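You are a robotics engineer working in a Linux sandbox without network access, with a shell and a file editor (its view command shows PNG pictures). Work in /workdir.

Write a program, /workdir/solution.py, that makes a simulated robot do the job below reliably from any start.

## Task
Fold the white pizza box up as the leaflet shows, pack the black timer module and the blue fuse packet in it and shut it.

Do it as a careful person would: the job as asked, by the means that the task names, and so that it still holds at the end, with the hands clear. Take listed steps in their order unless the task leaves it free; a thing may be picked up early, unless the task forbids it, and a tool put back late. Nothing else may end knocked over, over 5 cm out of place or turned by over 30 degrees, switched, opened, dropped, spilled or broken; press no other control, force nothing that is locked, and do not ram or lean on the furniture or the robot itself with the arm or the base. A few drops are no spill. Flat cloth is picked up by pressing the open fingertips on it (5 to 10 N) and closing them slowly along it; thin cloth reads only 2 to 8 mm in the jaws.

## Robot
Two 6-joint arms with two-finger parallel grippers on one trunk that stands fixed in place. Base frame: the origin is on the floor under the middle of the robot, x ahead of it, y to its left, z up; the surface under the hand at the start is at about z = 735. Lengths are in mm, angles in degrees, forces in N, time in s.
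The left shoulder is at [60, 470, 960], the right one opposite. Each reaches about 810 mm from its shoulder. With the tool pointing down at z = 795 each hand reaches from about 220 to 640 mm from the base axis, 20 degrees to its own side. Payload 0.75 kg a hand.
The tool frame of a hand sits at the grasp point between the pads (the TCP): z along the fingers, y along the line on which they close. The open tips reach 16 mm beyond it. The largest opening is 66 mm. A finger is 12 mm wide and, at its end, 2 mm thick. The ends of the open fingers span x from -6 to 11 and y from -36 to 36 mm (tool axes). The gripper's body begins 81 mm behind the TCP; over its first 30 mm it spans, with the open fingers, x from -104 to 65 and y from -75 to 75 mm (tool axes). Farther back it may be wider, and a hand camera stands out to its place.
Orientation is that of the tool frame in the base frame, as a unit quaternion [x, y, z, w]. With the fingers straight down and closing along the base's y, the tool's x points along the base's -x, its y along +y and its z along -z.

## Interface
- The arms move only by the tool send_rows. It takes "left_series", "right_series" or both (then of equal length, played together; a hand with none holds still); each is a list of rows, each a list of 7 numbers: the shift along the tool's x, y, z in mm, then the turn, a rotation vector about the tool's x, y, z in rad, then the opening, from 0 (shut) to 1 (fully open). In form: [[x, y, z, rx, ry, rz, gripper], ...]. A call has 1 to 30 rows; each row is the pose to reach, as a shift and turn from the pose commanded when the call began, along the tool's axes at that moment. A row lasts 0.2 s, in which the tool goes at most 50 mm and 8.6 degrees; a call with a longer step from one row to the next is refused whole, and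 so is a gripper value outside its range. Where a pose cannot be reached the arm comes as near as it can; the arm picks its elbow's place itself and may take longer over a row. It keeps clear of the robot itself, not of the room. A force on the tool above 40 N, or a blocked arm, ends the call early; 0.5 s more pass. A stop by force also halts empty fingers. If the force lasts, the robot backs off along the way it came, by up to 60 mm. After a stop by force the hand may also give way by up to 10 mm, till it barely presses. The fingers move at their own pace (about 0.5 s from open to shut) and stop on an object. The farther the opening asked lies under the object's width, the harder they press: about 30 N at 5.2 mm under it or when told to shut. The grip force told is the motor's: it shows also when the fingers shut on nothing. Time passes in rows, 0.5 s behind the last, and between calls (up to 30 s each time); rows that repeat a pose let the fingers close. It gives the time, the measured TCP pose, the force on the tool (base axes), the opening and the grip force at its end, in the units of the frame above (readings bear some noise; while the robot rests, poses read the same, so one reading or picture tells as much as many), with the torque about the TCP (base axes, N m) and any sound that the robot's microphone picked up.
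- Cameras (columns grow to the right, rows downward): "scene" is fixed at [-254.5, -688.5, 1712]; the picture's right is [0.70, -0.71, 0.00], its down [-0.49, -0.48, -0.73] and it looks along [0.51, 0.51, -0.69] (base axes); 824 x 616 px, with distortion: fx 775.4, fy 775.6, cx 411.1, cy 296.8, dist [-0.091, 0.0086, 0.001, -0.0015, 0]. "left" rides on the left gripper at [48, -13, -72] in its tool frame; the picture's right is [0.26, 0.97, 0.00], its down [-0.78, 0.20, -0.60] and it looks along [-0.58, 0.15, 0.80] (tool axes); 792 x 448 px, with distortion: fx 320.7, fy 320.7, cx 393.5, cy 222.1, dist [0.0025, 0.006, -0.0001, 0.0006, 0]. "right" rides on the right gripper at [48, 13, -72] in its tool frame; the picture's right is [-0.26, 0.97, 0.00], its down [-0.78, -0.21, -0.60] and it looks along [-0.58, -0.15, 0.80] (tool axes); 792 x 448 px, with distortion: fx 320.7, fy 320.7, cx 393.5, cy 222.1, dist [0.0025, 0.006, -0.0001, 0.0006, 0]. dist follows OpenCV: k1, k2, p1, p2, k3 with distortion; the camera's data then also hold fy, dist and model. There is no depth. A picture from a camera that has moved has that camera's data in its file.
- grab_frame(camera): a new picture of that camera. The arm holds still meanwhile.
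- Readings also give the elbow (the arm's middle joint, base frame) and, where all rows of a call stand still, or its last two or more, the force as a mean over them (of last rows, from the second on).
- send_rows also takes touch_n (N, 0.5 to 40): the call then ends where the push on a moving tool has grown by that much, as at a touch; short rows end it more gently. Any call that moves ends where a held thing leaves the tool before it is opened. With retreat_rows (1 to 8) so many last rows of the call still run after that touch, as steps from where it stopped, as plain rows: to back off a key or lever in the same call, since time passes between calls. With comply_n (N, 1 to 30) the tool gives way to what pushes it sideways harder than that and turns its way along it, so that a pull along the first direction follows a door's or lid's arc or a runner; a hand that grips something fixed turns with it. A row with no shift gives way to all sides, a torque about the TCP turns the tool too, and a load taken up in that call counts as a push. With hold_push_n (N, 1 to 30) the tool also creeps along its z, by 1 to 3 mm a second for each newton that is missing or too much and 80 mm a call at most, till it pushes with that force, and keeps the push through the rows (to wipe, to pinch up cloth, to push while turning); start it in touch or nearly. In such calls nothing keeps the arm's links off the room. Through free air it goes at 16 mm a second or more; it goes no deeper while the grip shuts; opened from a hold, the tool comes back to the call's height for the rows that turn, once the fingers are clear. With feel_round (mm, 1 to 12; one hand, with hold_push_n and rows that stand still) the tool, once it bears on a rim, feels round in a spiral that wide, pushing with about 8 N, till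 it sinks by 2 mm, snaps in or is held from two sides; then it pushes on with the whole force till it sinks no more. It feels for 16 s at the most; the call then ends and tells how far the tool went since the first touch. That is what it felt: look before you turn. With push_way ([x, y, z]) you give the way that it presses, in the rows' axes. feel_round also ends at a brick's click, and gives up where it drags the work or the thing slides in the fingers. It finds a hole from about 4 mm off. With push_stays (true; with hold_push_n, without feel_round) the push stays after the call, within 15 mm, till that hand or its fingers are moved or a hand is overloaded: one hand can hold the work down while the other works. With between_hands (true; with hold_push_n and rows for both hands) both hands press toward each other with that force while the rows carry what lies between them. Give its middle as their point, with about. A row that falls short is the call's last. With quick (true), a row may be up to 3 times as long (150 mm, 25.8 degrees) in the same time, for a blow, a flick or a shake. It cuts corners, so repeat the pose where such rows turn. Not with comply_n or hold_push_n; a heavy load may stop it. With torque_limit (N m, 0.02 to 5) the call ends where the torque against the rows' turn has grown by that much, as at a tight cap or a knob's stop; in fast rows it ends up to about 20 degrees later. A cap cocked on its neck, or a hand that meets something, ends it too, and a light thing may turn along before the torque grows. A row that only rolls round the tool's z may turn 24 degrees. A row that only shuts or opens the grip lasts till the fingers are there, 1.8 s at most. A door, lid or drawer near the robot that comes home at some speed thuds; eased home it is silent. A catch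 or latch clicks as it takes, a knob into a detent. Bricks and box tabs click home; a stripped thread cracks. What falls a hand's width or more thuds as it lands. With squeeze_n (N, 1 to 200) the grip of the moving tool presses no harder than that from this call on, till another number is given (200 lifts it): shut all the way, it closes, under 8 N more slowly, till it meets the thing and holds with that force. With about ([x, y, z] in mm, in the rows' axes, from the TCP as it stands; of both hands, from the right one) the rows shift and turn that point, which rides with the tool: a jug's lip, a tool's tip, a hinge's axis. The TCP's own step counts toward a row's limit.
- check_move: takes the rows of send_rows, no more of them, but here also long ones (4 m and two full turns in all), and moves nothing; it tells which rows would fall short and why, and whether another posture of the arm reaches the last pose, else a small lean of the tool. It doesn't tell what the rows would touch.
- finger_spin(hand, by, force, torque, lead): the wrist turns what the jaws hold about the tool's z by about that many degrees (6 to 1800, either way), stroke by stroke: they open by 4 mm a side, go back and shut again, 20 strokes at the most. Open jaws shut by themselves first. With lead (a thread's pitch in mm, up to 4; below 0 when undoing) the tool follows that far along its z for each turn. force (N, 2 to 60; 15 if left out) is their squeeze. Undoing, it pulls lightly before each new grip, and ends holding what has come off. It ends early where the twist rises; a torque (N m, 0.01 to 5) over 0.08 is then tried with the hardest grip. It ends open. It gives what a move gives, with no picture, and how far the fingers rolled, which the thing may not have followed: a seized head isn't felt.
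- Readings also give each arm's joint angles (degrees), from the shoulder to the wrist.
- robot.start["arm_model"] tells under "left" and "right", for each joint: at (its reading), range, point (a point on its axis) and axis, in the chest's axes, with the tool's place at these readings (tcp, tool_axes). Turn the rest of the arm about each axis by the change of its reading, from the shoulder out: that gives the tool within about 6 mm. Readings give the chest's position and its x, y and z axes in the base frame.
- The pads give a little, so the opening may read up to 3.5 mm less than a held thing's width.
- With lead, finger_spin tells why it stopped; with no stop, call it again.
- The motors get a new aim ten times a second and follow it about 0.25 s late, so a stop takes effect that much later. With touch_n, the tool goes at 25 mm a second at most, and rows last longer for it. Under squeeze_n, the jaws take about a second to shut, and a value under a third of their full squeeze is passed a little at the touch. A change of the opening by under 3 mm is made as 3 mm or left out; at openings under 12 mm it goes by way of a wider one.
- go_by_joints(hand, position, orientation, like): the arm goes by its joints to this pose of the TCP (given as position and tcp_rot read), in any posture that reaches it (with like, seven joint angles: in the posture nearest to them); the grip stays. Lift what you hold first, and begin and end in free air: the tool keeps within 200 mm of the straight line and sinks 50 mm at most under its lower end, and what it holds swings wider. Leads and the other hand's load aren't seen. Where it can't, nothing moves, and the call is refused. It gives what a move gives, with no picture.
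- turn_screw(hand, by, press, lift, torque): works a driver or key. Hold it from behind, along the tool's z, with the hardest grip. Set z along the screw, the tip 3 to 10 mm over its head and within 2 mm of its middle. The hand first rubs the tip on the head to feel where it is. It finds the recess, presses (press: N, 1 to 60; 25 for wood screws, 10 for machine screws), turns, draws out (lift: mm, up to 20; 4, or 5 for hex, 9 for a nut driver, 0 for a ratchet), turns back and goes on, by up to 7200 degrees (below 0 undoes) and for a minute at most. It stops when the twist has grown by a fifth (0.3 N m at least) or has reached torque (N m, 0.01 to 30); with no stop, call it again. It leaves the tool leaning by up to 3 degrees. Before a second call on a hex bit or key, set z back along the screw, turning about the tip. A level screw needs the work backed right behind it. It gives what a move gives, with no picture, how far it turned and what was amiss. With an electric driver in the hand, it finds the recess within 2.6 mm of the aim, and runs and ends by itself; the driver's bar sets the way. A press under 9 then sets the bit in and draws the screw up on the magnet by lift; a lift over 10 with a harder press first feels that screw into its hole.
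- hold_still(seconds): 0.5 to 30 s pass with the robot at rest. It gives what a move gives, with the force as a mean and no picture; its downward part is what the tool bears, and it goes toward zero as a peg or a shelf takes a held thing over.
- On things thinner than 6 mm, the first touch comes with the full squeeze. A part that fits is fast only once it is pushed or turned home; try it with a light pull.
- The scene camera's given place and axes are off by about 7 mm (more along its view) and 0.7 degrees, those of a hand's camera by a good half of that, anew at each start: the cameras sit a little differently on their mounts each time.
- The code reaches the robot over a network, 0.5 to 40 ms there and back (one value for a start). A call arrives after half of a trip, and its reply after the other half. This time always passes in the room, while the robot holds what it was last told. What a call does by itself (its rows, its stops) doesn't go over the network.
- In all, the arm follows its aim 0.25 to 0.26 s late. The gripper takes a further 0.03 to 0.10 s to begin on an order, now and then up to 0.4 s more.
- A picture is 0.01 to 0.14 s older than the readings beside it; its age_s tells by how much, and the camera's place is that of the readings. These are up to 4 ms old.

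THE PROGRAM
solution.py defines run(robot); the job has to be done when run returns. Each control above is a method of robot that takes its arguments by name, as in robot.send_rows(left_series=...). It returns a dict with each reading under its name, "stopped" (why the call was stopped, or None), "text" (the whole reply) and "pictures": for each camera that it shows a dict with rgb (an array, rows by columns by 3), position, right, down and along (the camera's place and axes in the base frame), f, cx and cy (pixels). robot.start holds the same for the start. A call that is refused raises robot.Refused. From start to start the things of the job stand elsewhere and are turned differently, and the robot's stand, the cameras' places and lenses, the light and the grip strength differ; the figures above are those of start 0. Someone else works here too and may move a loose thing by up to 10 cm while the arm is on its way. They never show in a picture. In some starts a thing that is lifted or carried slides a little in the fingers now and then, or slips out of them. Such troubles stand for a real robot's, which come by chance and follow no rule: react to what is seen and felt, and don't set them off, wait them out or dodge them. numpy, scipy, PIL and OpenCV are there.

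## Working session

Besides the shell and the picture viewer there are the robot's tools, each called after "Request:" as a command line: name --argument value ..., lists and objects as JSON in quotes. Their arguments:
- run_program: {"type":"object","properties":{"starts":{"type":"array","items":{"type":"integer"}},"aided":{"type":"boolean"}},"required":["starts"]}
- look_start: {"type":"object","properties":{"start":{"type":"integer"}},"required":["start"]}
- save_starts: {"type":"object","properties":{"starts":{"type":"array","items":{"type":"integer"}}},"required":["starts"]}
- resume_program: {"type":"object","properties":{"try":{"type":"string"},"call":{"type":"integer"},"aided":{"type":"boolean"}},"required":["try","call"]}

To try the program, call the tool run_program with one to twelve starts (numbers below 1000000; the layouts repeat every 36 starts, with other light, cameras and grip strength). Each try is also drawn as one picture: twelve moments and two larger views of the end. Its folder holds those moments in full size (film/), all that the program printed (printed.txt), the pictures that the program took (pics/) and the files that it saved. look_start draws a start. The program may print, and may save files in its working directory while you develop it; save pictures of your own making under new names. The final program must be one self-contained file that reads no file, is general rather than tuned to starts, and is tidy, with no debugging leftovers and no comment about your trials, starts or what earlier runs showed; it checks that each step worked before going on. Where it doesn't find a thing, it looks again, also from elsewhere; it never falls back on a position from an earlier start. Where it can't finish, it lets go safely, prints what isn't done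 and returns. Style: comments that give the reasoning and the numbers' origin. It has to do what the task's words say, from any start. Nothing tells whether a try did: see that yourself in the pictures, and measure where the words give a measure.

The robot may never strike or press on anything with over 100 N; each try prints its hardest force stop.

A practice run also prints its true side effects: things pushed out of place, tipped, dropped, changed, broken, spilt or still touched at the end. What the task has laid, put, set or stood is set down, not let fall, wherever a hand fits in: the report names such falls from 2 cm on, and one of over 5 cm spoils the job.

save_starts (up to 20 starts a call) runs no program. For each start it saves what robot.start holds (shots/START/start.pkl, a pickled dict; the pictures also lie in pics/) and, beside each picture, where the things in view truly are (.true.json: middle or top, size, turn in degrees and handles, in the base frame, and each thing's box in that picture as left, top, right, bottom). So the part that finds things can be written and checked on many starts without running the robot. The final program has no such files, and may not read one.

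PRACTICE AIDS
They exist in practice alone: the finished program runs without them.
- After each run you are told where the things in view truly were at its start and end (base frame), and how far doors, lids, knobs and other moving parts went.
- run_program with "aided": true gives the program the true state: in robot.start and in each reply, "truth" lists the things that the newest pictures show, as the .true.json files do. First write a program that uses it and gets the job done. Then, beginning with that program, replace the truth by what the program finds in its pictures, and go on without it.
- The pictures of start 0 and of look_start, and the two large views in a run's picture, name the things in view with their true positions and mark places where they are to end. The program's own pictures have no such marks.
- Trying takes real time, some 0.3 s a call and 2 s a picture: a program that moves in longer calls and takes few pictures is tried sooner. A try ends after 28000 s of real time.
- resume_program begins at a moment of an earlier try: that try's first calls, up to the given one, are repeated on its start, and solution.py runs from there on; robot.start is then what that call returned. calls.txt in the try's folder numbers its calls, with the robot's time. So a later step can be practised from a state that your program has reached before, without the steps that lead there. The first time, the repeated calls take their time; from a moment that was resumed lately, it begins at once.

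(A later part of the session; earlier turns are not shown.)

```bash
cd /workdir && cat src/e_room.py src/f_plan.py
```

```text
# ---------------------------------------------------------------- the table and what is on it
CELL = 4.
MAP_X, MAP_Y = np.arange(100, 900, CELL), np.arange(-560, 560, CELL)
MAP = np.stack(np.meshgrid(MAP_X, MAP_Y, indexing='ij'), -1)
TRUNK_X, TRUNK_Z = 180., 838.    # front and top of the robot's own trunk


def from_above(view, height, cells=MAP):
    """The colours that a view shows on a level plane, and where it shows that plane steeply enough."""
    points = np.insert(cells, 2, TABLE + height, axis=-1)
    pixels = view.project(points)
    colour = cv2.remap(cv2.GaussianBlur(view.rgb, (0, 0), 1), np.float32(pixels), None, cv2.INTER_LINEAR)
    inside = ((pixels > 0) & (pixels < view.rgb.shape[1::-1])).all(-1) & (unit(view.p - points)[..., 2] > .4)
    return colour, inside & ((points - view.p) @ view.R[:, 2] > 0), view.sees(pixels)


def footprint(box, shape=MAP.shape[:2], corner=MAP[0, 0]):
    """Map of the cells under a box."""
    cells = np.zeros(shape, np.uint8)
    for name, R, t in zip(NAMES, *box.frames()):
        outline = ((t + np.array(PANELS[name][3]) @ R[:, :2].T)[:, :2] - corner) / CELL
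        cv2.fillPoly(cells, [np.int32(outline[:, ::-1] * 16)], 1, shift=4)
    return cells


def grown(cells, by):
    return distance_transform_edt(cells == 0) * CELL <= by


def outline_matches(view, box):
    """Likely places of a box anywhere on the table, best first: white inside its outline, not around it."""
    colour, inside, clear = from_above(view, CARD)
    least = colour.min(2)
    white = np.float32(np.clip((least / np.percentile(least[inside], 97) - .76) * 8, -1, 1) * inside * clear)
    found = []
    for yaw in range(-180, 180, 4):
        shape = footprint(box.but(place=(0, 0, yaw)), (151, 151), -75 * CELL)
        ring = grown(shape, 28) & (shape == 0)
        score = cv2.filter2D(white, -1, np.float32(shape / shape.sum() - ring / ring.sum()), borderType=cv2.BORDER_CONSTANT)
        found.append((score.max(), *MAP.reshape(-1, 2)[score.argmax()], yaw))
    best = []
    for _, *place in sorted(found, reverse=True):
        if all(abs(wrap(place[2] - other.place[2])) > 40 for other in best):
            best.append(box.but(place=place))
    return best[:3]


class Room:
    """Where the table begins and what stands on it, from calibrated views of the flat blank."""

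    def __init__(self, views, box):
        blank = grown(footprint(box), 8)
        ring = grown(blank, 24) & ~blank
        seen, mat, wood, green = np.zeros((4, *blank.shape))
        for view in views:
            colour, inside, clear = from_above(view, 0)
            colour, clear = np.log(colour + 8), inside & clear
            if (ring & clear).sum() > 100:
                # Tints are taken against the mat beside the blank, which cancels the camera's colour cast.
                r, g, b = np.moveaxis(colour - np.median(colour[ring & clear], 0), -1, 0)
                seen += clear
                mat += clear & (np.abs(r - b) < .11) & (np.abs(2 * g - r - b) < .11) & (g < .3)
                wood += clear & (r - b > .35) & (r > g) & (r - b < .9)
                green += clear & (2 * g - r - b > .2) & (g > r)
        mat, wood, green = (votes > seen * .5 for votes in (mat, wood, green))
        mat = cv2.morphologyEx(np.uint8(mat), cv2.MORPH_OPEN, np.ones((3, 3), np.uint8)) > 0
        labels = cv2.connectedComponents(np.uint8(mat | blank))[1]
        mat &= labels == labels[blank][0]
        # The mat begins a centimetre behind the table's edge; the blank hides some of that line.
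        first = mat.argmax(0)
        usable = mat.any(0) & ~blank[first - 2, np.arange(len(first))] & (seen[first - 2, np.arange(len(first))] > 0)
        if usable.sum() < 20:
            raise Trouble('the edge of the table was not seen')
        self.line = least_squares(lambda c: np.polyval(c, MAP_Y[usable]) - MAP_X[first[usable]],
                                  [0, np.percentile(MAP_X[first[usable]], 30)], loss='cauchy', f_scale=3).x
        taken = ~(mat | wood | blank) & (seen > 0) & (self.on_table(MAP) > 20)
        taken = cv2.morphologyEx(np.uint8(taken), cv2.MORPH_OPEN, np.ones((5, 5), np.uint8)) > 0
        self.board = np.median(MAP[green & taken], 0) if (green & taken).sum() > 50 else None
        low = np.zeros_like(taken) if self.board is None else norm(MAP - self.board, axis=-1) < 190
        self.to_any, self.to_tall = (distance_transform_edt(~cells) * CELL for cells in (taken, taken & ~low))

    def on_table(self, points):
        """How far points lie behind the table's front edge."""
        return points[..., 0] - np.polyval(self.line, points[..., 1])

    def look_up(self, distances, points):
        cell = np.clip((points[..., :2] - MAP[0, 0]) / CELL + .5, 0, np.array(distances.shape) - 1).astype(int)
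        return distances[cell[..., 0], cell[..., 1]]

    def card_room(self, points):
        """How far points of the card keep from other things and from the robot."""
        return np.minimum(self.look_up(self.to_any, points), points[..., 0] - TRUNK_X).min(-1)

    def hand_room(self, centres, radii):
        """The same for the balls of a hand, which may pass over the board and its goods (26 mm high)."""
        low = np.maximum(self.look_up(self.to_any, centres), centres[..., 2] - TABLE - 26)
        return (np.minimum(np.minimum(low, self.look_up(self.to_tall, centres) + 15), trunk_room(centres)) - radii).min(-1)


def trunk_room(points):
    """Distance from the trunk, less the 14 mm that the robot's own check keeps from it."""
    return np.hypot(np.maximum(points[..., 0] - TRUNK_X, 0), np.maximum(points[..., 2] - TRUNK_Z, 0)) - 14


class Good:
    """A block to be packed. `stands_out` takes the logarithms of red, green and blue and is high on it."""
    NEARBY = np.stack(np.meshgrid(*[np.arange(-180., 181)] * 2, indexing='ij'), -1)

    def __init__(self, name, size, squeeze, stands_out):
        self.name, self.size, self.squeeze, self.stands_out = name, np.array(size, float), squeeze, stands_out
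        self.foot = self.yaw = None

    def corners(self):
        return self.foot + np.array(list(product((-.5, .5), (-.5, .5), (0,)))) * self.size @ Rz(self.yaw).T

    def find(self, view, near, box):
        """Seen from above at half its height, the block is its rectangle drawn out along the line of sight.
        Whichever threshold gives a patch of just that size has found it."""
        middle, found = np.append(near[:2], TABLE + 14), []
        colour, inside, _ = from_above(view, 14, near[:2] + self.NEARBY)
        colour = np.moveaxis(np.log(colour + 8), -1, 0)
        measure = np.where(inside, self.stands_out(*colour), -6)
        for level in np.arange(np.median(measure), measure.max(), .06):
            for ring in cv2.findContours(np.uint8(measure > level), cv2.RETR_EXTERNAL, cv2.CHAIN_APPROX_NONE)[0]:
                if .4 < cv2.contourArea(ring) / self.size[:2].prod() < 2:
                    centre, sides, yaw = cv2.minAreaRect(ring[..., ::-1].copy())
                    centre, yaw = middle + [*np.subtract(centre, 180), 0], yaw + 90 * (sides[1] > sides[0])
                    sight = (centre - view.p) @ Rz(yaw)
                    slant = np.abs(sight[:2] / sight[2]) * self.size[2]
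                    solid = cv2.contourArea(cv2.convexHull(ring)) / (np.prod(sides) - slant.prod())
                    found.append((norm(sorted(sides)[::-1] - self.size[:2] - slant) + 40 * abs(1 - solid), centre, yaw))
        misfit, centre, yaw = min(found, key=lambda patch: patch[0], default=(99, 0, 0))
        print('    find', self.name, round(misfit, 1), centre, round(yaw))
        if misfit > 10:
            return False
        # It stands on the board if there is green around it, else on the box's floor or on the table.
        red, green, blue = colour[:, inside & (np.abs(norm(near[:2] + self.NEARBY - centre[:2], axis=-1) - 42) < 4)]
        in_box = (np.abs(box.local(centre)[:2]) < [90, 60]).all()
        floor = TABLE + (CARD if in_box else 9. * (np.mean(2 * green - red - blue > .14) > .3))
        centre = view.p + (centre - view.p) * (floor + self.size[2] / 2 - view.p[2]) / (centre - view.p)[2]
        self.foot, self.yaw = np.append(centre[:2], floor), yaw
        return True


def goods():
    """The timer's dark rim runs all round its label. The fuse packet is a light carton, to be held softly."""
    return [Good('timer module', (66, 40, 17), 10, lambda r, g, b: -np.maximum(g, b)),
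            Good('fuse packet', (50, 34, 16), 6, lambda r, g, b: b - (r + g) / 2)]


# ---------------------------------------------------------------- looking
def outward(arm, point):
    return unit((point - SHOULDER[arm.hand]) * [1, 1, 0])


def parked(arm):
    return Pose(np.array([300, -370 * SIGN[arm.hand], TABLE + 250]), frame(-Z, Y), TIP, OPEN)


def viewing(arm, target, R, distance):
    """The pose that shows a target in the strip of the picture that the fingers leave free."""
    place, axes = MOUNT[arm.hand]
    return Pose(target - distance * R @ axes @ unit(np.array([0, -.4, 1])), R, place, OPEN)


def reachable(arm, pose, margin=5):
    balls = pose.balls()
    return (joint_room(arm.hand, pose.p[None], pose.R[None]) > margin
            and (np.minimum(trunk_room(balls) + 10, balls[:, 2] - TABLE - 50) - balls[:, 3]).min() > 30)


def posts(arm):
    """Poses high over the arm's own half of the table from which to look at the box."""
    s = -SIGN[arm.hand]
    for x, y, h, tilt, roll in product((240, 300, 360, 420), (130, 200, 280), (210, 270, 330), (0, 15, 30), range(-80, 81, 20)):
        point = np.array([x, s * y, TABLE + h])
        out = outward(arm, point)
        pose = Pose(point, leaning(out, tilt, np.cross(Z, out)) @ Rz(roll), TIP, OPEN)
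        if reachable(arm, pose) and (pose.balls() @ [0, s, 0, -1]).min() > 35:
            yield pose


class Eyes:
    """Keeps track of the box."""
    # Errors to expect in Arm.cal, from the robot's description.
    CAL_SPREAD = np.repeat([2.5, 4, .4, 5, .6], [6, 3, 3, 3, 2])

    def __init__(self, bot):
        self.bot, self.box, self.room, self.alarmed = bot, Box(), None, False
        self.posts = {arm: list(posts(arm)) for arm in bot.arms}

    def view(self, camera):
        picture = self.bot.call('grab_frame', camera=camera)['pictures'][camera]
        return View(picture) if camera == 'scene' else View(picture, *getattr(self.bot, camera).camera())

    def aside(self, *arms):
        self.bot.travel({arm: parked(arm) for arm in arms}, 200)

    def lookouts(self, box, changed=(), rank=0):
        """The two lookouts, one for each hand, that show a box best, above all the creases that have changed."""
        points, weight = box.points()[::3], 1 + 3 * CARRIES[[NAMES.index(name) for name in changed]].any(0)[POINT_PANEL[::3]]
        shown = []
        for arm in self.bot.arms:
            place, axes = MOUNT[arm.hand]
            rays = points - np.array([pose.p + pose.R @ place for pose in self.posts[arm]])[:, None]
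            x, y, depth = np.moveaxis(rays @ np.array([pose.R @ axes for pose in self.posts[arm]]), -1, 0)
            # The open fingers leave a strip along the top of the picture and a band down its middle.
            free = (np.abs(x) < 1.1 * depth) & (np.abs(y) < .64 * depth) & ((y < -.27 * depth) | (np.abs(x) < .28 * depth))
            shown.append(free * np.minimum(-unit(rays)[..., 2], .85) ** 2 / np.maximum(depth, 300))
        firsts = np.argsort(-shown[0] @ weight)[rank * 25:][:25]
        worth = np.array([np.sqrt(shown[0][i] + shown[1]) @ weight for i in firsts])
        i, j = np.unravel_index(np.argsort(-worth, axis=None)[rank * 200], worth.shape)
        return {arm: self.posts[arm][k] for arm, k in zip(self.bot.arms, (firsts[i], j))}

    def calibration_poses(self, arm, count):
        """Views of the blank that differ from each other as much as the joints allow."""
        poses = []
        for v, tilt, side, roll, distance in product((-20, 110), (0, 20, 42), (-60, 0, 60), range(-150, 151, 30), (220, 330)):
            target = self.box.at(0, v)
            out = outward(arm, target)
            pose = viewing(arm, target, leaning(Rz(side) @ out, tilt, np.cross(Z, out)) @ Rz(roll), distance)
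            # The hand stays on the robot's side of the blank's far edge, where nothing can stand.
            if reachable(arm, pose, 10) and pose.balls()[:, 0].max() < self.box.at(0, 50)[0] + 90 and pose.point[2] > target[2] + distance * .7:
                poses.append(pose)
        q = np.array([arm.joints_for(pose) for pose in poses]) * [3, 2, 2, 1, 1.5, .6]
        chosen = [int(norm(q - q.mean(0), axis=1).argmin())]
        while len(chosen) < count:
            chosen.append(int(cdist(q, q[chosen]).min(1).argmax()))
        return [poses[i] for i in sorted(chosen, key=lambda i: q[i, 5])]

    def shot(self, arm, doubt, boxes):
        """Take a picture and measure where its camera is, relative to the blank. None if nothing fits."""
        view = self.view(arm.hand)
        p, R = view.p, view.R
        for box in boxes(view):
            for tip in (0 * X, 4 * X, -4 * X, 4 * Y, -4 * Y):
                view.p, view.R = box.at(0, 50) + rmat(tip) @ (p - box.at(0, 50)), rmat(tip) @ R
                information = locate_camera(view, box, doubt)
                confirmed, expected = (n.sum() for n in agreement([view], box))
                if confirmed > max(50, .85 * expected):
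                    # The arm itself repeats to about 0.3 mm and 0.1 degrees, however sharp the picture is.
                    doubts = np.linalg.inv(information) * .25 + np.diag(np.repeat([.3, .1], 3) ** 2)
                    self.box = box
                    return dict(arm=arm, q=arm.q, view=view, p=box.local(view.p), R=box.R.T @ view.R,
                                weight=np.linalg.cholesky(np.linalg.inv(doubts)).T)

    def fit_arms(self, shots):
        """Find the arms' errors and the blank's place that explain the shots. Returns each shot's misfit."""
        arms = [arm for arm in self.bot.arms if any(shot['arm'] is arm for shot in shots)]

        def misfits(x):
            box, cals, out = Box(x[:3]), dict(zip(arms, x[3:].reshape(-1, 17))), []
            for shot in shots:
                p, R = shot['arm'].camera(shot['q'], cals[shot['arm']])
                out += [*shot['weight'] @ [*(p - box.at(*shot['p'])), *rvec(R @ shot['R'].T @ box.R.T)]]
            return np.concatenate([out, (x[:3] - self.box.place) / [25, 25, 3], *(c / self.CAL_SPREAD for c in cals.values())])
        fit = least_squares(misfits, np.concatenate([self.box.place, *(arm.cal for arm in arms)]), method='lm')
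        self.box = Box(fit.x[:3])
        for arm, cal in zip(arms, fit.x[3:].reshape(-1, 17)):
            arm.cal = cal
            arm.goal = Pose(arm.point(), arm.tool()[1], TIP, arm.goal.width)
        return norm(fit.fun[:6 * len(shots)].reshape(-1, 6), axis=1)

    def calibrate(self):
        """Find the flat blank, calibrate both arms on it and map the table."""
        left, right = self.bot.arms
        for attempt in range(3):
            self.aside(left, right)
            guesses, shots = outline_matches(self.view('scene'), Box()), []
            self.box = guesses[0] if attempt != 1 else Box((420, 40, 0))
            for arm in (left, right):
                own = []
                for pose in [self.lookouts(self.box)[arm], *self.calibration_poses(arm, 9)]:
                    self.bot.travel({arm: pose}, 90)
                    shot = self.shot(arm, 70 if len(own) < 2 else 30,
                                     lambda view: [self.box] + ([] if shots + own else guesses + outline_matches(view, Box())))
                    if shot:
                        own.append(shot)
                        self.fit_arms(own)
                self.aside(arm)
                shots += own
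            # Shots that disagree mean that the blank was moved meanwhile.
            misfit = self.fit_arms(shots) if shots else []
            print('misfit', np.round(misfit, 1), self.box.place)
            if all(sum(shot['arm'] is arm and m < 8 for shot, m in zip(shots, misfit)) >= 7 for arm in (left, right)):
                for shot in shots:
                    shot['view'].p, shot['view'].R = self.box.at(*shot['p']), self.box.R @ shot['R']
                self.room = Room([shot['view'] for shot in shots], self.box)
                return
        raise Trouble('the blank was not found')

    def lies_well(self):
        return lying_room(self.room, self.box, self.box.place[None])[0] > 4

    def headroom(self, result=()):
        """A height at which the fingertips pass over the box."""
        return max(*(box.points()[:, 2].max() - TABLE + 35 for box in (self.box, self.box.but(result))), 70)

    def glance(self, arm, loose=(), strict=False):
        """Check and sharpen the box's place with the camera of a hand that is already near it."""
        views = [self.view(arm.hand)]
        box = refine(views, self.box, dict.fromkeys(loose, 4), (5, 3, 2), (2, 2, 1))
        confirmed, expected = (n.sum() for n in agreement(views, box))
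        if confirmed > .6 * expected:
            self.box = box
        if strict:
            # A second alarm in a row is ignored: the look from above has then found the box in place.
            self.alarmed = not self.alarmed and expected > 15 and confirmed < .45 * expected
            if self.alarmed:
                raise Trouble('the box is no longer where it was')

    def look(self, result=()):
        """Find the box again from above, after a step that should have brought its creases to `result`."""
        for rank in range(3):
            self.bot.travel(self.lookouts(self.box.but(result), dict(result), rank), self.headroom(result))
            box = track([self.view(arm.hand) for arm in self.bot.arms], self.box, dict(result))
            if box:
                self.box = box
                return
        raise Trouble('the box was not found again')

    def search(self, good, targets):
        """Look for one of the goods with the right hand's camera, from above each target in turn."""
        arm, card = self.bot.right, self.box.standing()[None]
        for target in (np.array([*xy[:2], TABLE]) for xy in targets):
            out = outward(arm, target)
            poses = (viewing(arm, target, leaning(out, tilt, np.cross(Z, out)) @ Rz(roll), distance)
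                     for tilt, distance, roll in product((10, 25, 40), (260, 330), (0, 45, -45, 90, -90)))
            pose = next((x for x in poses if reachable(arm, x) and gaps(x.balls()[None], card)[0, 0] > 15), None)
            if pose:
                self.bot.travel({arm: pose}, self.headroom())
                if good.find(self.view('right'), target, self.box):
                    return
        raise Trouble(f'the {good.name} was not found')


# ---------------------------------------------------------------- choosing a way and a place
class Strokes:
    """The ways in which one hand could do its part: for each a cost and a few poses of the stroke.

    `card` are balls that the hand has to keep clear of. A hand that `presses` needs the table under
    its tip and keeps its fingers clear too.
    """

    def __init__(self, costs, stroke, card, presses=False):
        self.ways, self.cost, self.presses = list(costs), np.array(list(costs.values()), float), presses
        self.poses = [stroke(*way) for way in self.ways]
        self.p, self.R, self.point, self.balls = (
            np.array([[part(pose) for pose in poses] for poses in self.poses])
            for part in (lambda x: x.p, lambda x: x.R, lambda x: x.point, Pose.balls))
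        body = self.balls[:, :, :len(BODY)]
        near = (self.balls if presses else body).reshape(len(self.ways), -1, 4)
        # The balls are about 10 mm fuller than the fingers and the corners of the body.
        self.clear = 10 + np.minimum((body[..., 2] - body[..., 3]).min((1, 2)) - TABLE, gaps(near, card[None])[:, 0])

    def gaps_to(self, other, stages=slice(None)):
        """Room between the two hands for each pair of ways. A hand with one pose stands still.
        Less than 8 mm is heavily marked down."""
        mine, last = self.balls.shape[1], other.balls.shape[1] - 1
        least = np.min([gaps(self.balls[:, k], other.balls[:, min(k, last)]) for k in range(mine)[stages]], 0)
        return np.minimum(least + 2, 5 * (least - 8))

    def rate(self, room, hand, places):
        """For each place of the box and each way: the room that it has, and how far its wrist keeps to its side."""
        turn, origin = Rz(places[:, 2]), places * [1, 1, 0]
        p, point = (origin[:, None, None] + np.einsum('nij,wkj->nwki', turn, x) for x in (self.p, self.point))
        R = turn[:, None, None] @ self.R
        score = np.minimum(joint_room(hand, p, R), self.clear)
        if self.presses:
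            score = np.minimum(score, room.on_table(point).min(-1) + 15)
        n, w = np.nonzero(score > -30)
        balls = self.balls.reshape(len(self.ways), -1, 4)[w]
        centres = origin[n, None] + balls[..., :3] @ turn[n].transpose(0, 2, 1)
        score[n, w] = np.minimum(score[n, w], room.hand_room(centres, balls[..., 3]) + 8)
        return score, ((p - HAND * R[..., 2])[..., 1] * -SIGN[hand]).min(-1)


class Team:
    """The strokes of the working hand, and those of the other hand for each thing that it has to do."""

    def __init__(self, work, *helps, hands=('left', 'right')):
        self.work, self.helps, self.hands = work, helps, hands
        self.gaps = [work.gaps_to(strokes) for strokes in helps]

    def rate(self, room, places):
        """For each place: the best score, and the hand, the way and the helping ways that give it."""
        rows, options = np.arange(len(places)), []
        for index, hand in enumerate(self.hands):
            (score, side), picks = self.work.rate(room, hand, places), []
            for strokes, gap in zip(self.helps, self.gaps):
                own, own_side = strokes.rate(room, 'left' if hand == 'right' else 'right', places)
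                # With the wrists 50 mm apart sideways the forearms cannot cross.
                pair = np.minimum(np.minimum(own[:, None], gap), side[..., None] + own_side[:, None] - 50) - strokes.cost
                picks.append(pair.argmax(2))
                score = np.minimum(score, pair.max(2))
            score = score - self.work.cost
            way = score.argmax(1)
            options.append(np.column_stack([score[rows, way], 0 * rows + index, way, *(pick[rows, way] for pick in picks)]))
        best = np.array(options)[np.array(options)[..., 0].argmax(0), rows]
        return best[:, 0], best[:, 1:].astype(int)

    def scores(self, room, places):
        return np.concatenate([self.rate(room, places[i:i + 100])[0] for i in range(0, len(places), 100)])

    def choose(self, room, place):
        """Score, working hand, its way and the helping ways at one place."""
        (score,), ((hand, way, *picks),) = self.rate(room, np.array([place], float))
        return score, self.hands[hand], self.work.ways[way], [s.ways[i] for s, i in zip(self.helps, picks)]


def fingertip(point, direction, tilt, roll):
    """The shut fingers on a point, leaning toward a compass direction."""
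    way = Rz(direction) @ X
    R = leaning(way, tilt, np.cross(Z, way)) @ Rz(roll)
    return Pose(point, R, low_corner(R))


def fingertip_ways(spots, directions=range(0, 360, 30), tilts=(15, 27, 40), rolls=(0, 90, -90)):
    """A lean of 27 degrees presses best; the first spots are the better ones."""
    return {(spot, direction, tilt, roll): i + abs(tilt - 27) / 8 for i, spot in enumerate(spots)
            for direction, tilt, roll in product(directions, tilts, rolls)}


GRID = np.stack(np.meshgrid(np.arange(300, 581, 20.), np.arange(-160, 201, 20.), np.arange(-180, 180, 10.), indexing='ij'), -1)
PLACES = GRID.reshape(-1, 3)
SLIDE_MM = np.array([1, 1, 2.5])    # how far the ends of the box go per mm and per degree


def difference(a, b):
    return np.concatenate([(a - b)[..., :2], wrap(a - b)[..., 2:]], -1)


def lying_room(room, box, places):
    """How well the box would lie at these places: clear of other things and well on the table."""
    here = box.but(place=(0, 0, 0))
    points = np.vstack([here.at(0, 0), here.at(0, 110), here.points()[::2]])
    points = (places * [1, 1, 0])[:, None] + points @ Rz(places[:, 2]).transpose(0, 2, 1)
    return np.minimum(room.card_room(points), (room.on_table(points[:, :2]) - [45, 0]).min(-1))


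def routes(room, box):
    """Length of the shortest slide from where the box lies to each place of the grid, and each one's forerunner."""
    tight = np.maximum(18 - lying_room(room, box, PLACES), 0)
    index, edges = np.arange(len(PLACES)).reshape(GRID.shape[:3]), []
    for step in product((-1, 0, 1), repeat=3):
        a, b = index.ravel(), np.roll(index, step, (0, 1, 2)).ravel()
        length = norm(difference(PLACES[a], PLACES[b]) * SLIDE_MM, axis=1)
        # Tight places are not ruled out but dear, since the box may start in one.
        edges.append(np.column_stack([a, b, length * (1 + (tight[a] + tight[b]) ** 2 / 100)])[(0 < length) & (length < 40)])
    a, b, cost = np.vstack(edges).T
    start = norm(difference(PLACES, box.place) * SLIDE_MM, axis=1).argmin()
    length, before = dijkstra(coo_matrix((cost, (a.astype(int), b.astype(int)))), indices=start, return_predecessors=True)
    return np.where(tight > 0, np.inf, length), before


def best_place(room, box, coming):
    """The place of the grid that serves the longest run of the coming steps and is not far to slide to,
    and its score for the first of them. A score of 0 will do; 8 allows for a slide that ends a little off."""
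    worth = -routes(room, box)[0]
    alive = np.flatnonzero(worth > min(-600, worth.max() - 300))
    first = np.full(len(PLACES), -np.inf)
    first[alive] = coming[0].team(box).scores(room, PLACES[alive])
    alive = np.flatnonzero(first >= min(8, first.max() - 3))
    goals, worth = alive, worth + 6 * first
    for done, step in zip(coming, coming[1:]):
        box = box.but(done.result)
        if len(alive) and not step.done(box):
            score = step.team(box).scores(room, PLACES[alive])
            alive, score = alive[score > 3], score[score > 3]
            worth[alive] += 100 + 4 * score    # a slide saved is worth 100 mm of sliding
    goal = goals[worth[goals].argmax()]
    return goal, first[goal]
```

```bash
cd /workdir && sed -n 1,330p src/g_steps.py
```

```text
# ---------------------------------------------------------------- the steps
# A crease that was folded to some angle and held there for about 10 s springs back to
# 0.68 times that angle less 12 degrees. All folds overshoot by that rule.
SKEWS = {(sign, skew): abs(skew) / 5 for sign in (1, -1) for skew in (0, -15, 15, -30, 30)}
PINCHES = {(s, sign, lean): abs(lean) / 6 for s, sign, lean in product((1, -1), (1, -1), (0, 15, -15, 30, -30))}
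NOTHING = np.zeros((0, 4))
RAISED = 7.    # degrees at which a fingertip fits under a panel's free edge


def swept(boxes):
    return np.vstack([box.standing() for box in boxes])


def scoop(edge, d, slope, tilt, sign, skew, under):
    """The outer finger of the open hand on the lower corner of a free edge that points along d,
    its tip `under` mm past that corner but 2 mm off the table."""
    down = -d * sind(tilt + 5) - Z * cosd(tilt + 5)
    corner = edge - (Z * cosd(slope) - d * sind(slope)) * CARD / 2
    depth = np.clip((corner[2] - TABLE - 2 - abs(skew) / 12) / -down[2], 0, under)
    return Pose(corner + down * depth, leaning(-d, tilt, sign * d) @ Ry(skew), finger(sign), OPEN)


def wall_pinch(box, v, s, sign, lean):
    """The shut fingers 19 mm down a side wall, leaning along it."""
    point, R = box.on('side+' if s > 0 else 'side-', 115 * s, v)
    n = R[:, 2]
    return Pose(point, frame(n * n[2] - Z, n * sign) @ Ry(lean * sign))


class Step:
    """One hand works on the card while the other holds the box down with a fingertip.

    A step tells whether it is `done`, which creases it changes and to what (`result`), the `ways`
    to do it, the working hand's `pose` at each stage, and the `spots` on which to hold.
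    """
    push, ways, name, tried, tries = 14., SKEWS, '', (), 0

    def __str__(self):
        return f'{type(self).__name__.lower()} {self.name}'.strip()

    def moving_card(self, box):
        return swept([box, box.but(self.result)])

    def work(self, box):
        return Strokes(self.ways, lambda *way: [self.pose(box, a, *way) for a in self.stages(box)], box.standing())

    def holds(self, box):
        return Strokes(fingertip_ways(self.spots), lambda spot, *way: [fingertip(box.at(*spot, CARD), *way)],
                       self.moving_card(box), presses=True)

    def team(self, box):
        box = box.but(place=(0, 0, 0))
        return Team(self.work(box), self.holds(box))

    def plan(self, eyes):
        """Score, hand, way and helping ways where the box lies now. Ways that were tried before count for less."""
        team = self.team(eyes.box)
        for strokes in (team.work, *team.helps):
            strokes.cost += [2 * self.tried.count(way) for way in strokes.ways]
        return team.choose(eyes.room, eyes.box.place)

    def perform(self, eyes, hand, way, helps):
        self.eyes, self.bot, self.way, self.helps = eyes, eyes.bot, way, helps
        self.tried += (way, *helps)
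        self.arm = getattr(self.bot, hand)
        self.helper = self.bot.other(self.arm)
        self.run()

    @property
    def box(self):
        return self.eyes.box

    def at(self, a, **details):
        return self.pose(self.box, a, *self.way, **details)

    def hold_pose(self):
        spot, *way = self.helps[0]
        return self.box.placed(fingertip(Box().at(*spot, CARD), *way))

    def engage(self, hover):
        """Bring both hands over the box, make sure that it is still there, and hold it down."""
        self.bot.travel({self.arm: hover, self.helper: self.hold_pose().slack(Z * 22)}, self.eyes.headroom())
        self.eyes.glance(self.helper, strict=True)
        hold = self.hold_pose()
        Path(self.helper).to(hold.slack(Z * 6), 2).to(hold.but(load=-Z * self.push), 4).play()
        self.eyes.glance(self.arm, self.loose())

    def loose(self):
        """The creases that holding the box down may change."""
        return ()

    def line_up(self, pose, rows=None):
        Path(self.arm).to(pose, rows).play()
        self.arm.settle()

    def leave(self, path):
        """Play the working hand's way out; the other lets go at its end."""
        path.play(Path(self.helper).wait(len(path) - 2).relax().by(Z * 60))


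class Lift(Step):
    """Give a side its first bend: hold it flat and lift the blank by the opposite edge.

    A flat edge leaves no gap for a finger, so that one is lifted by friction, pushing 7 N against it.
    """
    top = 48.

    def __init__(self, name, far):
        self.name, self.far, self.result = name, far, {name: 14.}
        _, (u, v), (s, _), _ = PANELS[name]
        self.spots = [(u + 19 * s, v + shift) for shift in (0, -12, 12)]

    def done(self, box):
        return box.angle[self.name] >= RAISED

    def stages(self, box):
        return 0, self.top / 2, self.top

    def work(self, box):
        flat = bool(box.angle[self.far] < RAISED)
        self.ways = {(flat, sign, skew): cost for (sign, skew), cost in SKEWS.items() if not (flat and skew)}
        return super().work(box)

    def moving_card(self, box):
        hinge, d, _ = box.crease(self.name)
        card = hinge + (box.but({self.name: 0}).points() - hinge) @ rmat(np.cross(Z, d) * self.top).T
        return np.insert(card[card[:, 2] > TABLE + 8], 3, 3., axis=1)

    def pose(self, box, a, flat, sign, skew):
        hinge, (far_hinge, d, depth) = box.crease(self.name)[0], box.crease(self.far)
        # The lifted side gives way by about a fifth of the angle.
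        r, slope = d * cosd(a) + Z * sind(a), 1.2 * a + box.angle[self.far]
        edge = hinge + r * norm(far_hinge - hinge) + (d * cosd(slope) + Z * sind(slope)) * depth
        if flat:
            return scoop(edge, d, slope, 8 + .3 * a, sign, 0, 0).but(load=.3 * Z - 7 * r)
        return scoop(edge, d, slope, 26, sign, skew, 12 + a / 6)

    def loose(self):
        return self.name, self.far

    def run(self):
        arm, flat, d = self.arm, self.way[0], self.box.crease(self.far)[1]
        self.engage(self.at(0).slack(d * (6 if flat else 18) + Z * 40))
        start = self.at(0)
        self.line_up(start.slack(d * 5 + Z * 10 if flat else d * 16 + Z))
        if flat:
            Path(arm).to(start.but(d * 4, load=-1.5 * Z), 3).wait(1).to(start.but(load=start.load - Z), 4).play()
            for a in (.2, .6, 1.2):    # it slips unless the fingertip leaves the table slowly
                Path(arm).through([self.at(a)]).play()
        path = Path(arm) if flat else Path(arm).to(start, 3)
        path.through(map(self.at, (2, 3, 4.5, 6, 8, *steps(8, self.top, 2.5)))).play()
        path = Path(arm).through(self.at(a).but(load=self.at(a).load * np.interp(a, [15, 30], [0, .5]))
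                                 for a in steps(self.top, 13, 5))
        self.leave(path.by(d * 22).by(Z * 30).wait(1))


class Fold(Step):
    """Get a finger under a raised panel and fold it over to `top`, from where it springs back."""

    def __init__(self, name, spots, top, least, rest):
        self.name, self.spots, self.top, self.least, self.result = name, spots, top, least, {name: rest}

    def done(self, box):
        return box.angle[self.name] >= self.least

    def stages(self, box):
        return box.angle[self.name], 60, 90, self.top

    def pose(self, box, a, sign, skew):
        hinge, d, depth = box.crease(self.name)
        r, n = d * cosd(a) + Z * sind(a), Z * cosd(a) - d * sind(a)
        pose = scoop(hinge + r * depth, d, a, np.interp(a, [20, 90, 172], [26, 6, 28]), sign, skew, 11)
        # Past upright the fingertip itself bears on the panel's outer face.
        point = hinge + r * (depth - 11) - n * CARD / 2 if a > 85 else pose.point
        return pose.but(point=point, load=n * np.interp(a - box.angle[self.name], [0, 20, 160], [0, 2, 4]))

    def loose(self):
        return [NAMES[i] for i in family(NAMES.index(self.name))[:-1]]

    def run(self):
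        d = self.box.crease(self.name)[1]
        self.engage(self.at(self.box.angle[self.name]).slack(d * 20 + Z * 30))
        start = self.box.angle[self.name]
        self.line_up(self.at(start).slack(d * 16 + Z))
        Path(self.arm).to(self.at(start), 3).through(map(self.at, steps(start, self.top, 7))).play()
        self.bot.hold(10)
        self.leave(Path(self.arm).through(self.at(a).slack() for a in steps(self.top, .6 * self.top - 8, 10)).by(Z * 55))


class Ear(Step):
    """Pinch an ear from above and roll the wrist. Pushed from outside, it would only tilt its side wall."""
    push = 9.
    ways = {(sign, lean, direction): lean / 4 for sign in (1, -1) for lean in (0, 15, 28)
            for direction in range(0, 360 if lean else 1, 45)}

    def __init__(self, end, tag):
        self.end, self.name, self.side, self.s = end, f'{end} ear{tag}', 'side' + tag, int(tag + '1')
        # A front ear must stay short of square, or the inner wall lands on it. A back ear that stays
        # short hangs over the back wall and locks it.
        self.e, self.top, self.least = (-1, 146., 80) if end == 'front' else (1, 153., 85)
        self.result = {self.name: self.least + 6.}

    def done(self, box):
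        return box.angle[self.name] >= self.least or box.angle[self.end] > 30

    def holds(self, box):
        far = (130, 180) if self.end == 'front' else (-100, -135) if box.angle['front'] < 30 else (-15, 175)
        self.spots = [(u, v) for v in far for u in (0, -50 * self.s)]
        return super().holds(box)

    def stages(self, box):
        return np.linspace(box.angle[self.name], self.top, 6)

    def pose(self, box, a, sign, lean, direction, width=0., wall=76.):
        """The side wall leans out to `wall` meanwhile, which lifts the ear's corner off the floor."""
        side = np.interp(a - box.angle[self.name], [0, 40], [box.angle[self.side], wall if box.angle['front'] < 30 else 89])
        point, R = box.but({self.name: a, self.side: side}).on(self.name, 115 * self.s, 93 * self.e)
        z, n = box.R @ Rz(direction) @ X * np.tan(np.radians(lean)) - self.s * R[:, 0], R[:, 2]
        return Pose(point, frame(z - n * (n @ z), n * sign), TIP, width)

    def run(self):
        self.engage(self.at(self.box.angle[self.name], width=26).slack(Z * 35))
        start = self.box.angle[self.name]
        self.line_up(self.at(start, width=26), 4)
        Path(self.arm).through([self.at(start)]).wait(2).play(squeeze_n=200)
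        Path(self.arm).through(map(self.at, steps(start, self.top, 7))).play()
        self.bot.hold(8)
        path = Path(self.arm).through(self.at(a, wall=wall) for a, wall in np.linspace((self.top, 76), (.58 * self.top, 84), 9))
        self.leave(path.by(0, 3, width=20).by(Z * 55))


class Tip(Step):
    """Give a panel its first bend: hold it flat and tip the box up by one of its side walls."""
    top, ways = 42., PINCHES

    def __init__(self, name, spot):
        self.name, self.spots, self.result = name, [spot], {name: 16.}

    def done(self, box):
        return box.angle[self.name] >= RAISED + 2

    def stages(self, box):
        return 0, self.top / 2, self.top

    def turn(self, box, a):
        hinge, d, _ = box.crease(self.name)
        return hinge, rmat(np.cross(Z, d) * a)

    def moving_card(self, box):
        (hinge, T), card = self.turn(box, self.top), box.but({self.name: 0}).standing()
        return np.vstack([card, np.insert(hinge + (card[:, :3] - hinge) @ T.T, 3, 3., axis=1)])

    def pose(self, box, a, *way, width=0.):
        pinch, (hinge, T) = wall_pinch(box, 25, *way), self.turn(box, a)
        return Pose(hinge + T @ (pinch.point - hinge), T @ pinch.R, TIP, width)

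    def loose(self):
        return [NAMES[i] for i in family(NAMES.index(self.name))[:-1]]

    def run(self):
        arm, back = self.arm, -self.at(0).R[:, 2]
        self.engage(self.at(0, width=30).slack(back * 35))
        self.line_up(self.at(0, width=30), 4)
        Path(arm).through([self.at(0)]).wait(2).play(squeeze_n=6)
        Path(arm).through(self.at(a).but(load=2 * Z) for a in steps(0, self.top, 4)).play()
        self.bot.hold(3)
        Path(arm).through(map(self.at, steps(self.top, .45 * self.top, 5))).play()
        Path(self.helper).relax().by(Z * 60).play()    # held any longer, the panel would be bent flat again
        Path(arm).through(map(self.at, steps(.45 * self.top, 0, 5))).by(0, 3, width=28).by(back * 45).play(squeeze_n=200)


class Roll(Step):
    """Raise the front wall, curl the inner wall over the ears and push its tabs into the slots.

    The inner finger leads the inner wall; the outer one comes to back the front wall. The stage
    `a` is the sum of the three creases' angles.
    """
    push, name, result = 16., 'front', {'front': 89., 'top': 81., 'inner': 98.}
    spots = [(0, 28), (20, 28), (-20, 28)]
    ways = {(u, *way): cost for u in (20, -20) for way, cost in SKEWS.items()}

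    def done(self, box):
        return self.start(box) > 240 and box.angle['front'] > 83

    def start(self, box):
        return sum(box.angle[name] for name in self.result)

    def stages(self, box):
        return np.linspace(self.start(box), 270, 7)

    def pose(self, box, a, u, sign, skew):
        V, start = box.V, self.start(box)
        front = min(box.angle['front'] + a - start, 90)
        bent = box.but({'front': front, 'top': (a - front) / 2, 'inner': (a - front) / 2})
        point, R = bent.on('inner', u, -141.3, -1)
        if a < 76:
            point = bent.on('inner', u, -152.3, -1)[0] + 11 * (V * sind(14) - Z * cosd(14))
        tilt = np.interp(a, [90, 180, 200, 225, 250], [35, 20, 8, -2, -3])
        width = np.interp(a, [45, 90, 150, 180], [14, 66, 66, 46]) if a < 190 else (box.local(point)[1] + 64) / cosd(tilt)
        load = R[:, 2] * min(np.interp(a, [85, 100], [2.5, 6]), (a - start) / 10) + V * np.interp(a, [190, 250], [0, 6])
        return Pose(point, leaning(V, tilt, sign * V) @ Ry(skew), finger(sign, width + 3 * (a < 150)), width, load)

    def ridge(self, box, u, tilt, sign, skew):
        """The shut fingers on an end of the wall's top, leaning in along it."""
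        way = -np.sign(u) * box.U
        return Pose(box.at(u, -55.5, 49), leaning(way, tilt, sign * way) @ Ry(skew))

    def team(self, box):
        box = box.but(place=(0, 0, 0))
        ways = {(u, tilt, sign, skew): abs(tilt - 25) / 5 + abs(skew) / 5
                for u, tilt, sign, skew in product((-72, 72), (25, 35), (1, -1), (0, 10, -10))}
        team = Team(self.work(box), self.holds(box), Strokes(ways, lambda *way: [self.ridge(box, *way)], box.standing()))
        team.gaps[1] = team.work.gaps_to(team.helps[1], slice(-1, None))    # it comes only at the end
        return team

    def loose(self):
        return tuple(self.result)

    def run(self):
        arm, helper, V = self.arm, self.helper, self.box.V
        self.engage(self.at(self.start(self.box)).slack(Z * 30 - V * 20))
        start = self.start(self.box)
        self.line_up(self.at(start).slack(Z * 12 * (start > 90) - V * 16))
        Path(arm).to(self.at(start), 3).through(map(self.at, steps(start, 270, 6))).play()
        Path(arm).through([self.at(270).but(width=0.)]).wait(2).play(squeeze_n=16)
        # The tabs click in only if the wall is pressed down while the pinching fingers slide down it.
        ridge = self.ridge(self.box, *self.helps[1])
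        back, side = -ridge.R[:, 2], self.box.U * np.sign(self.helps[1][0])
```

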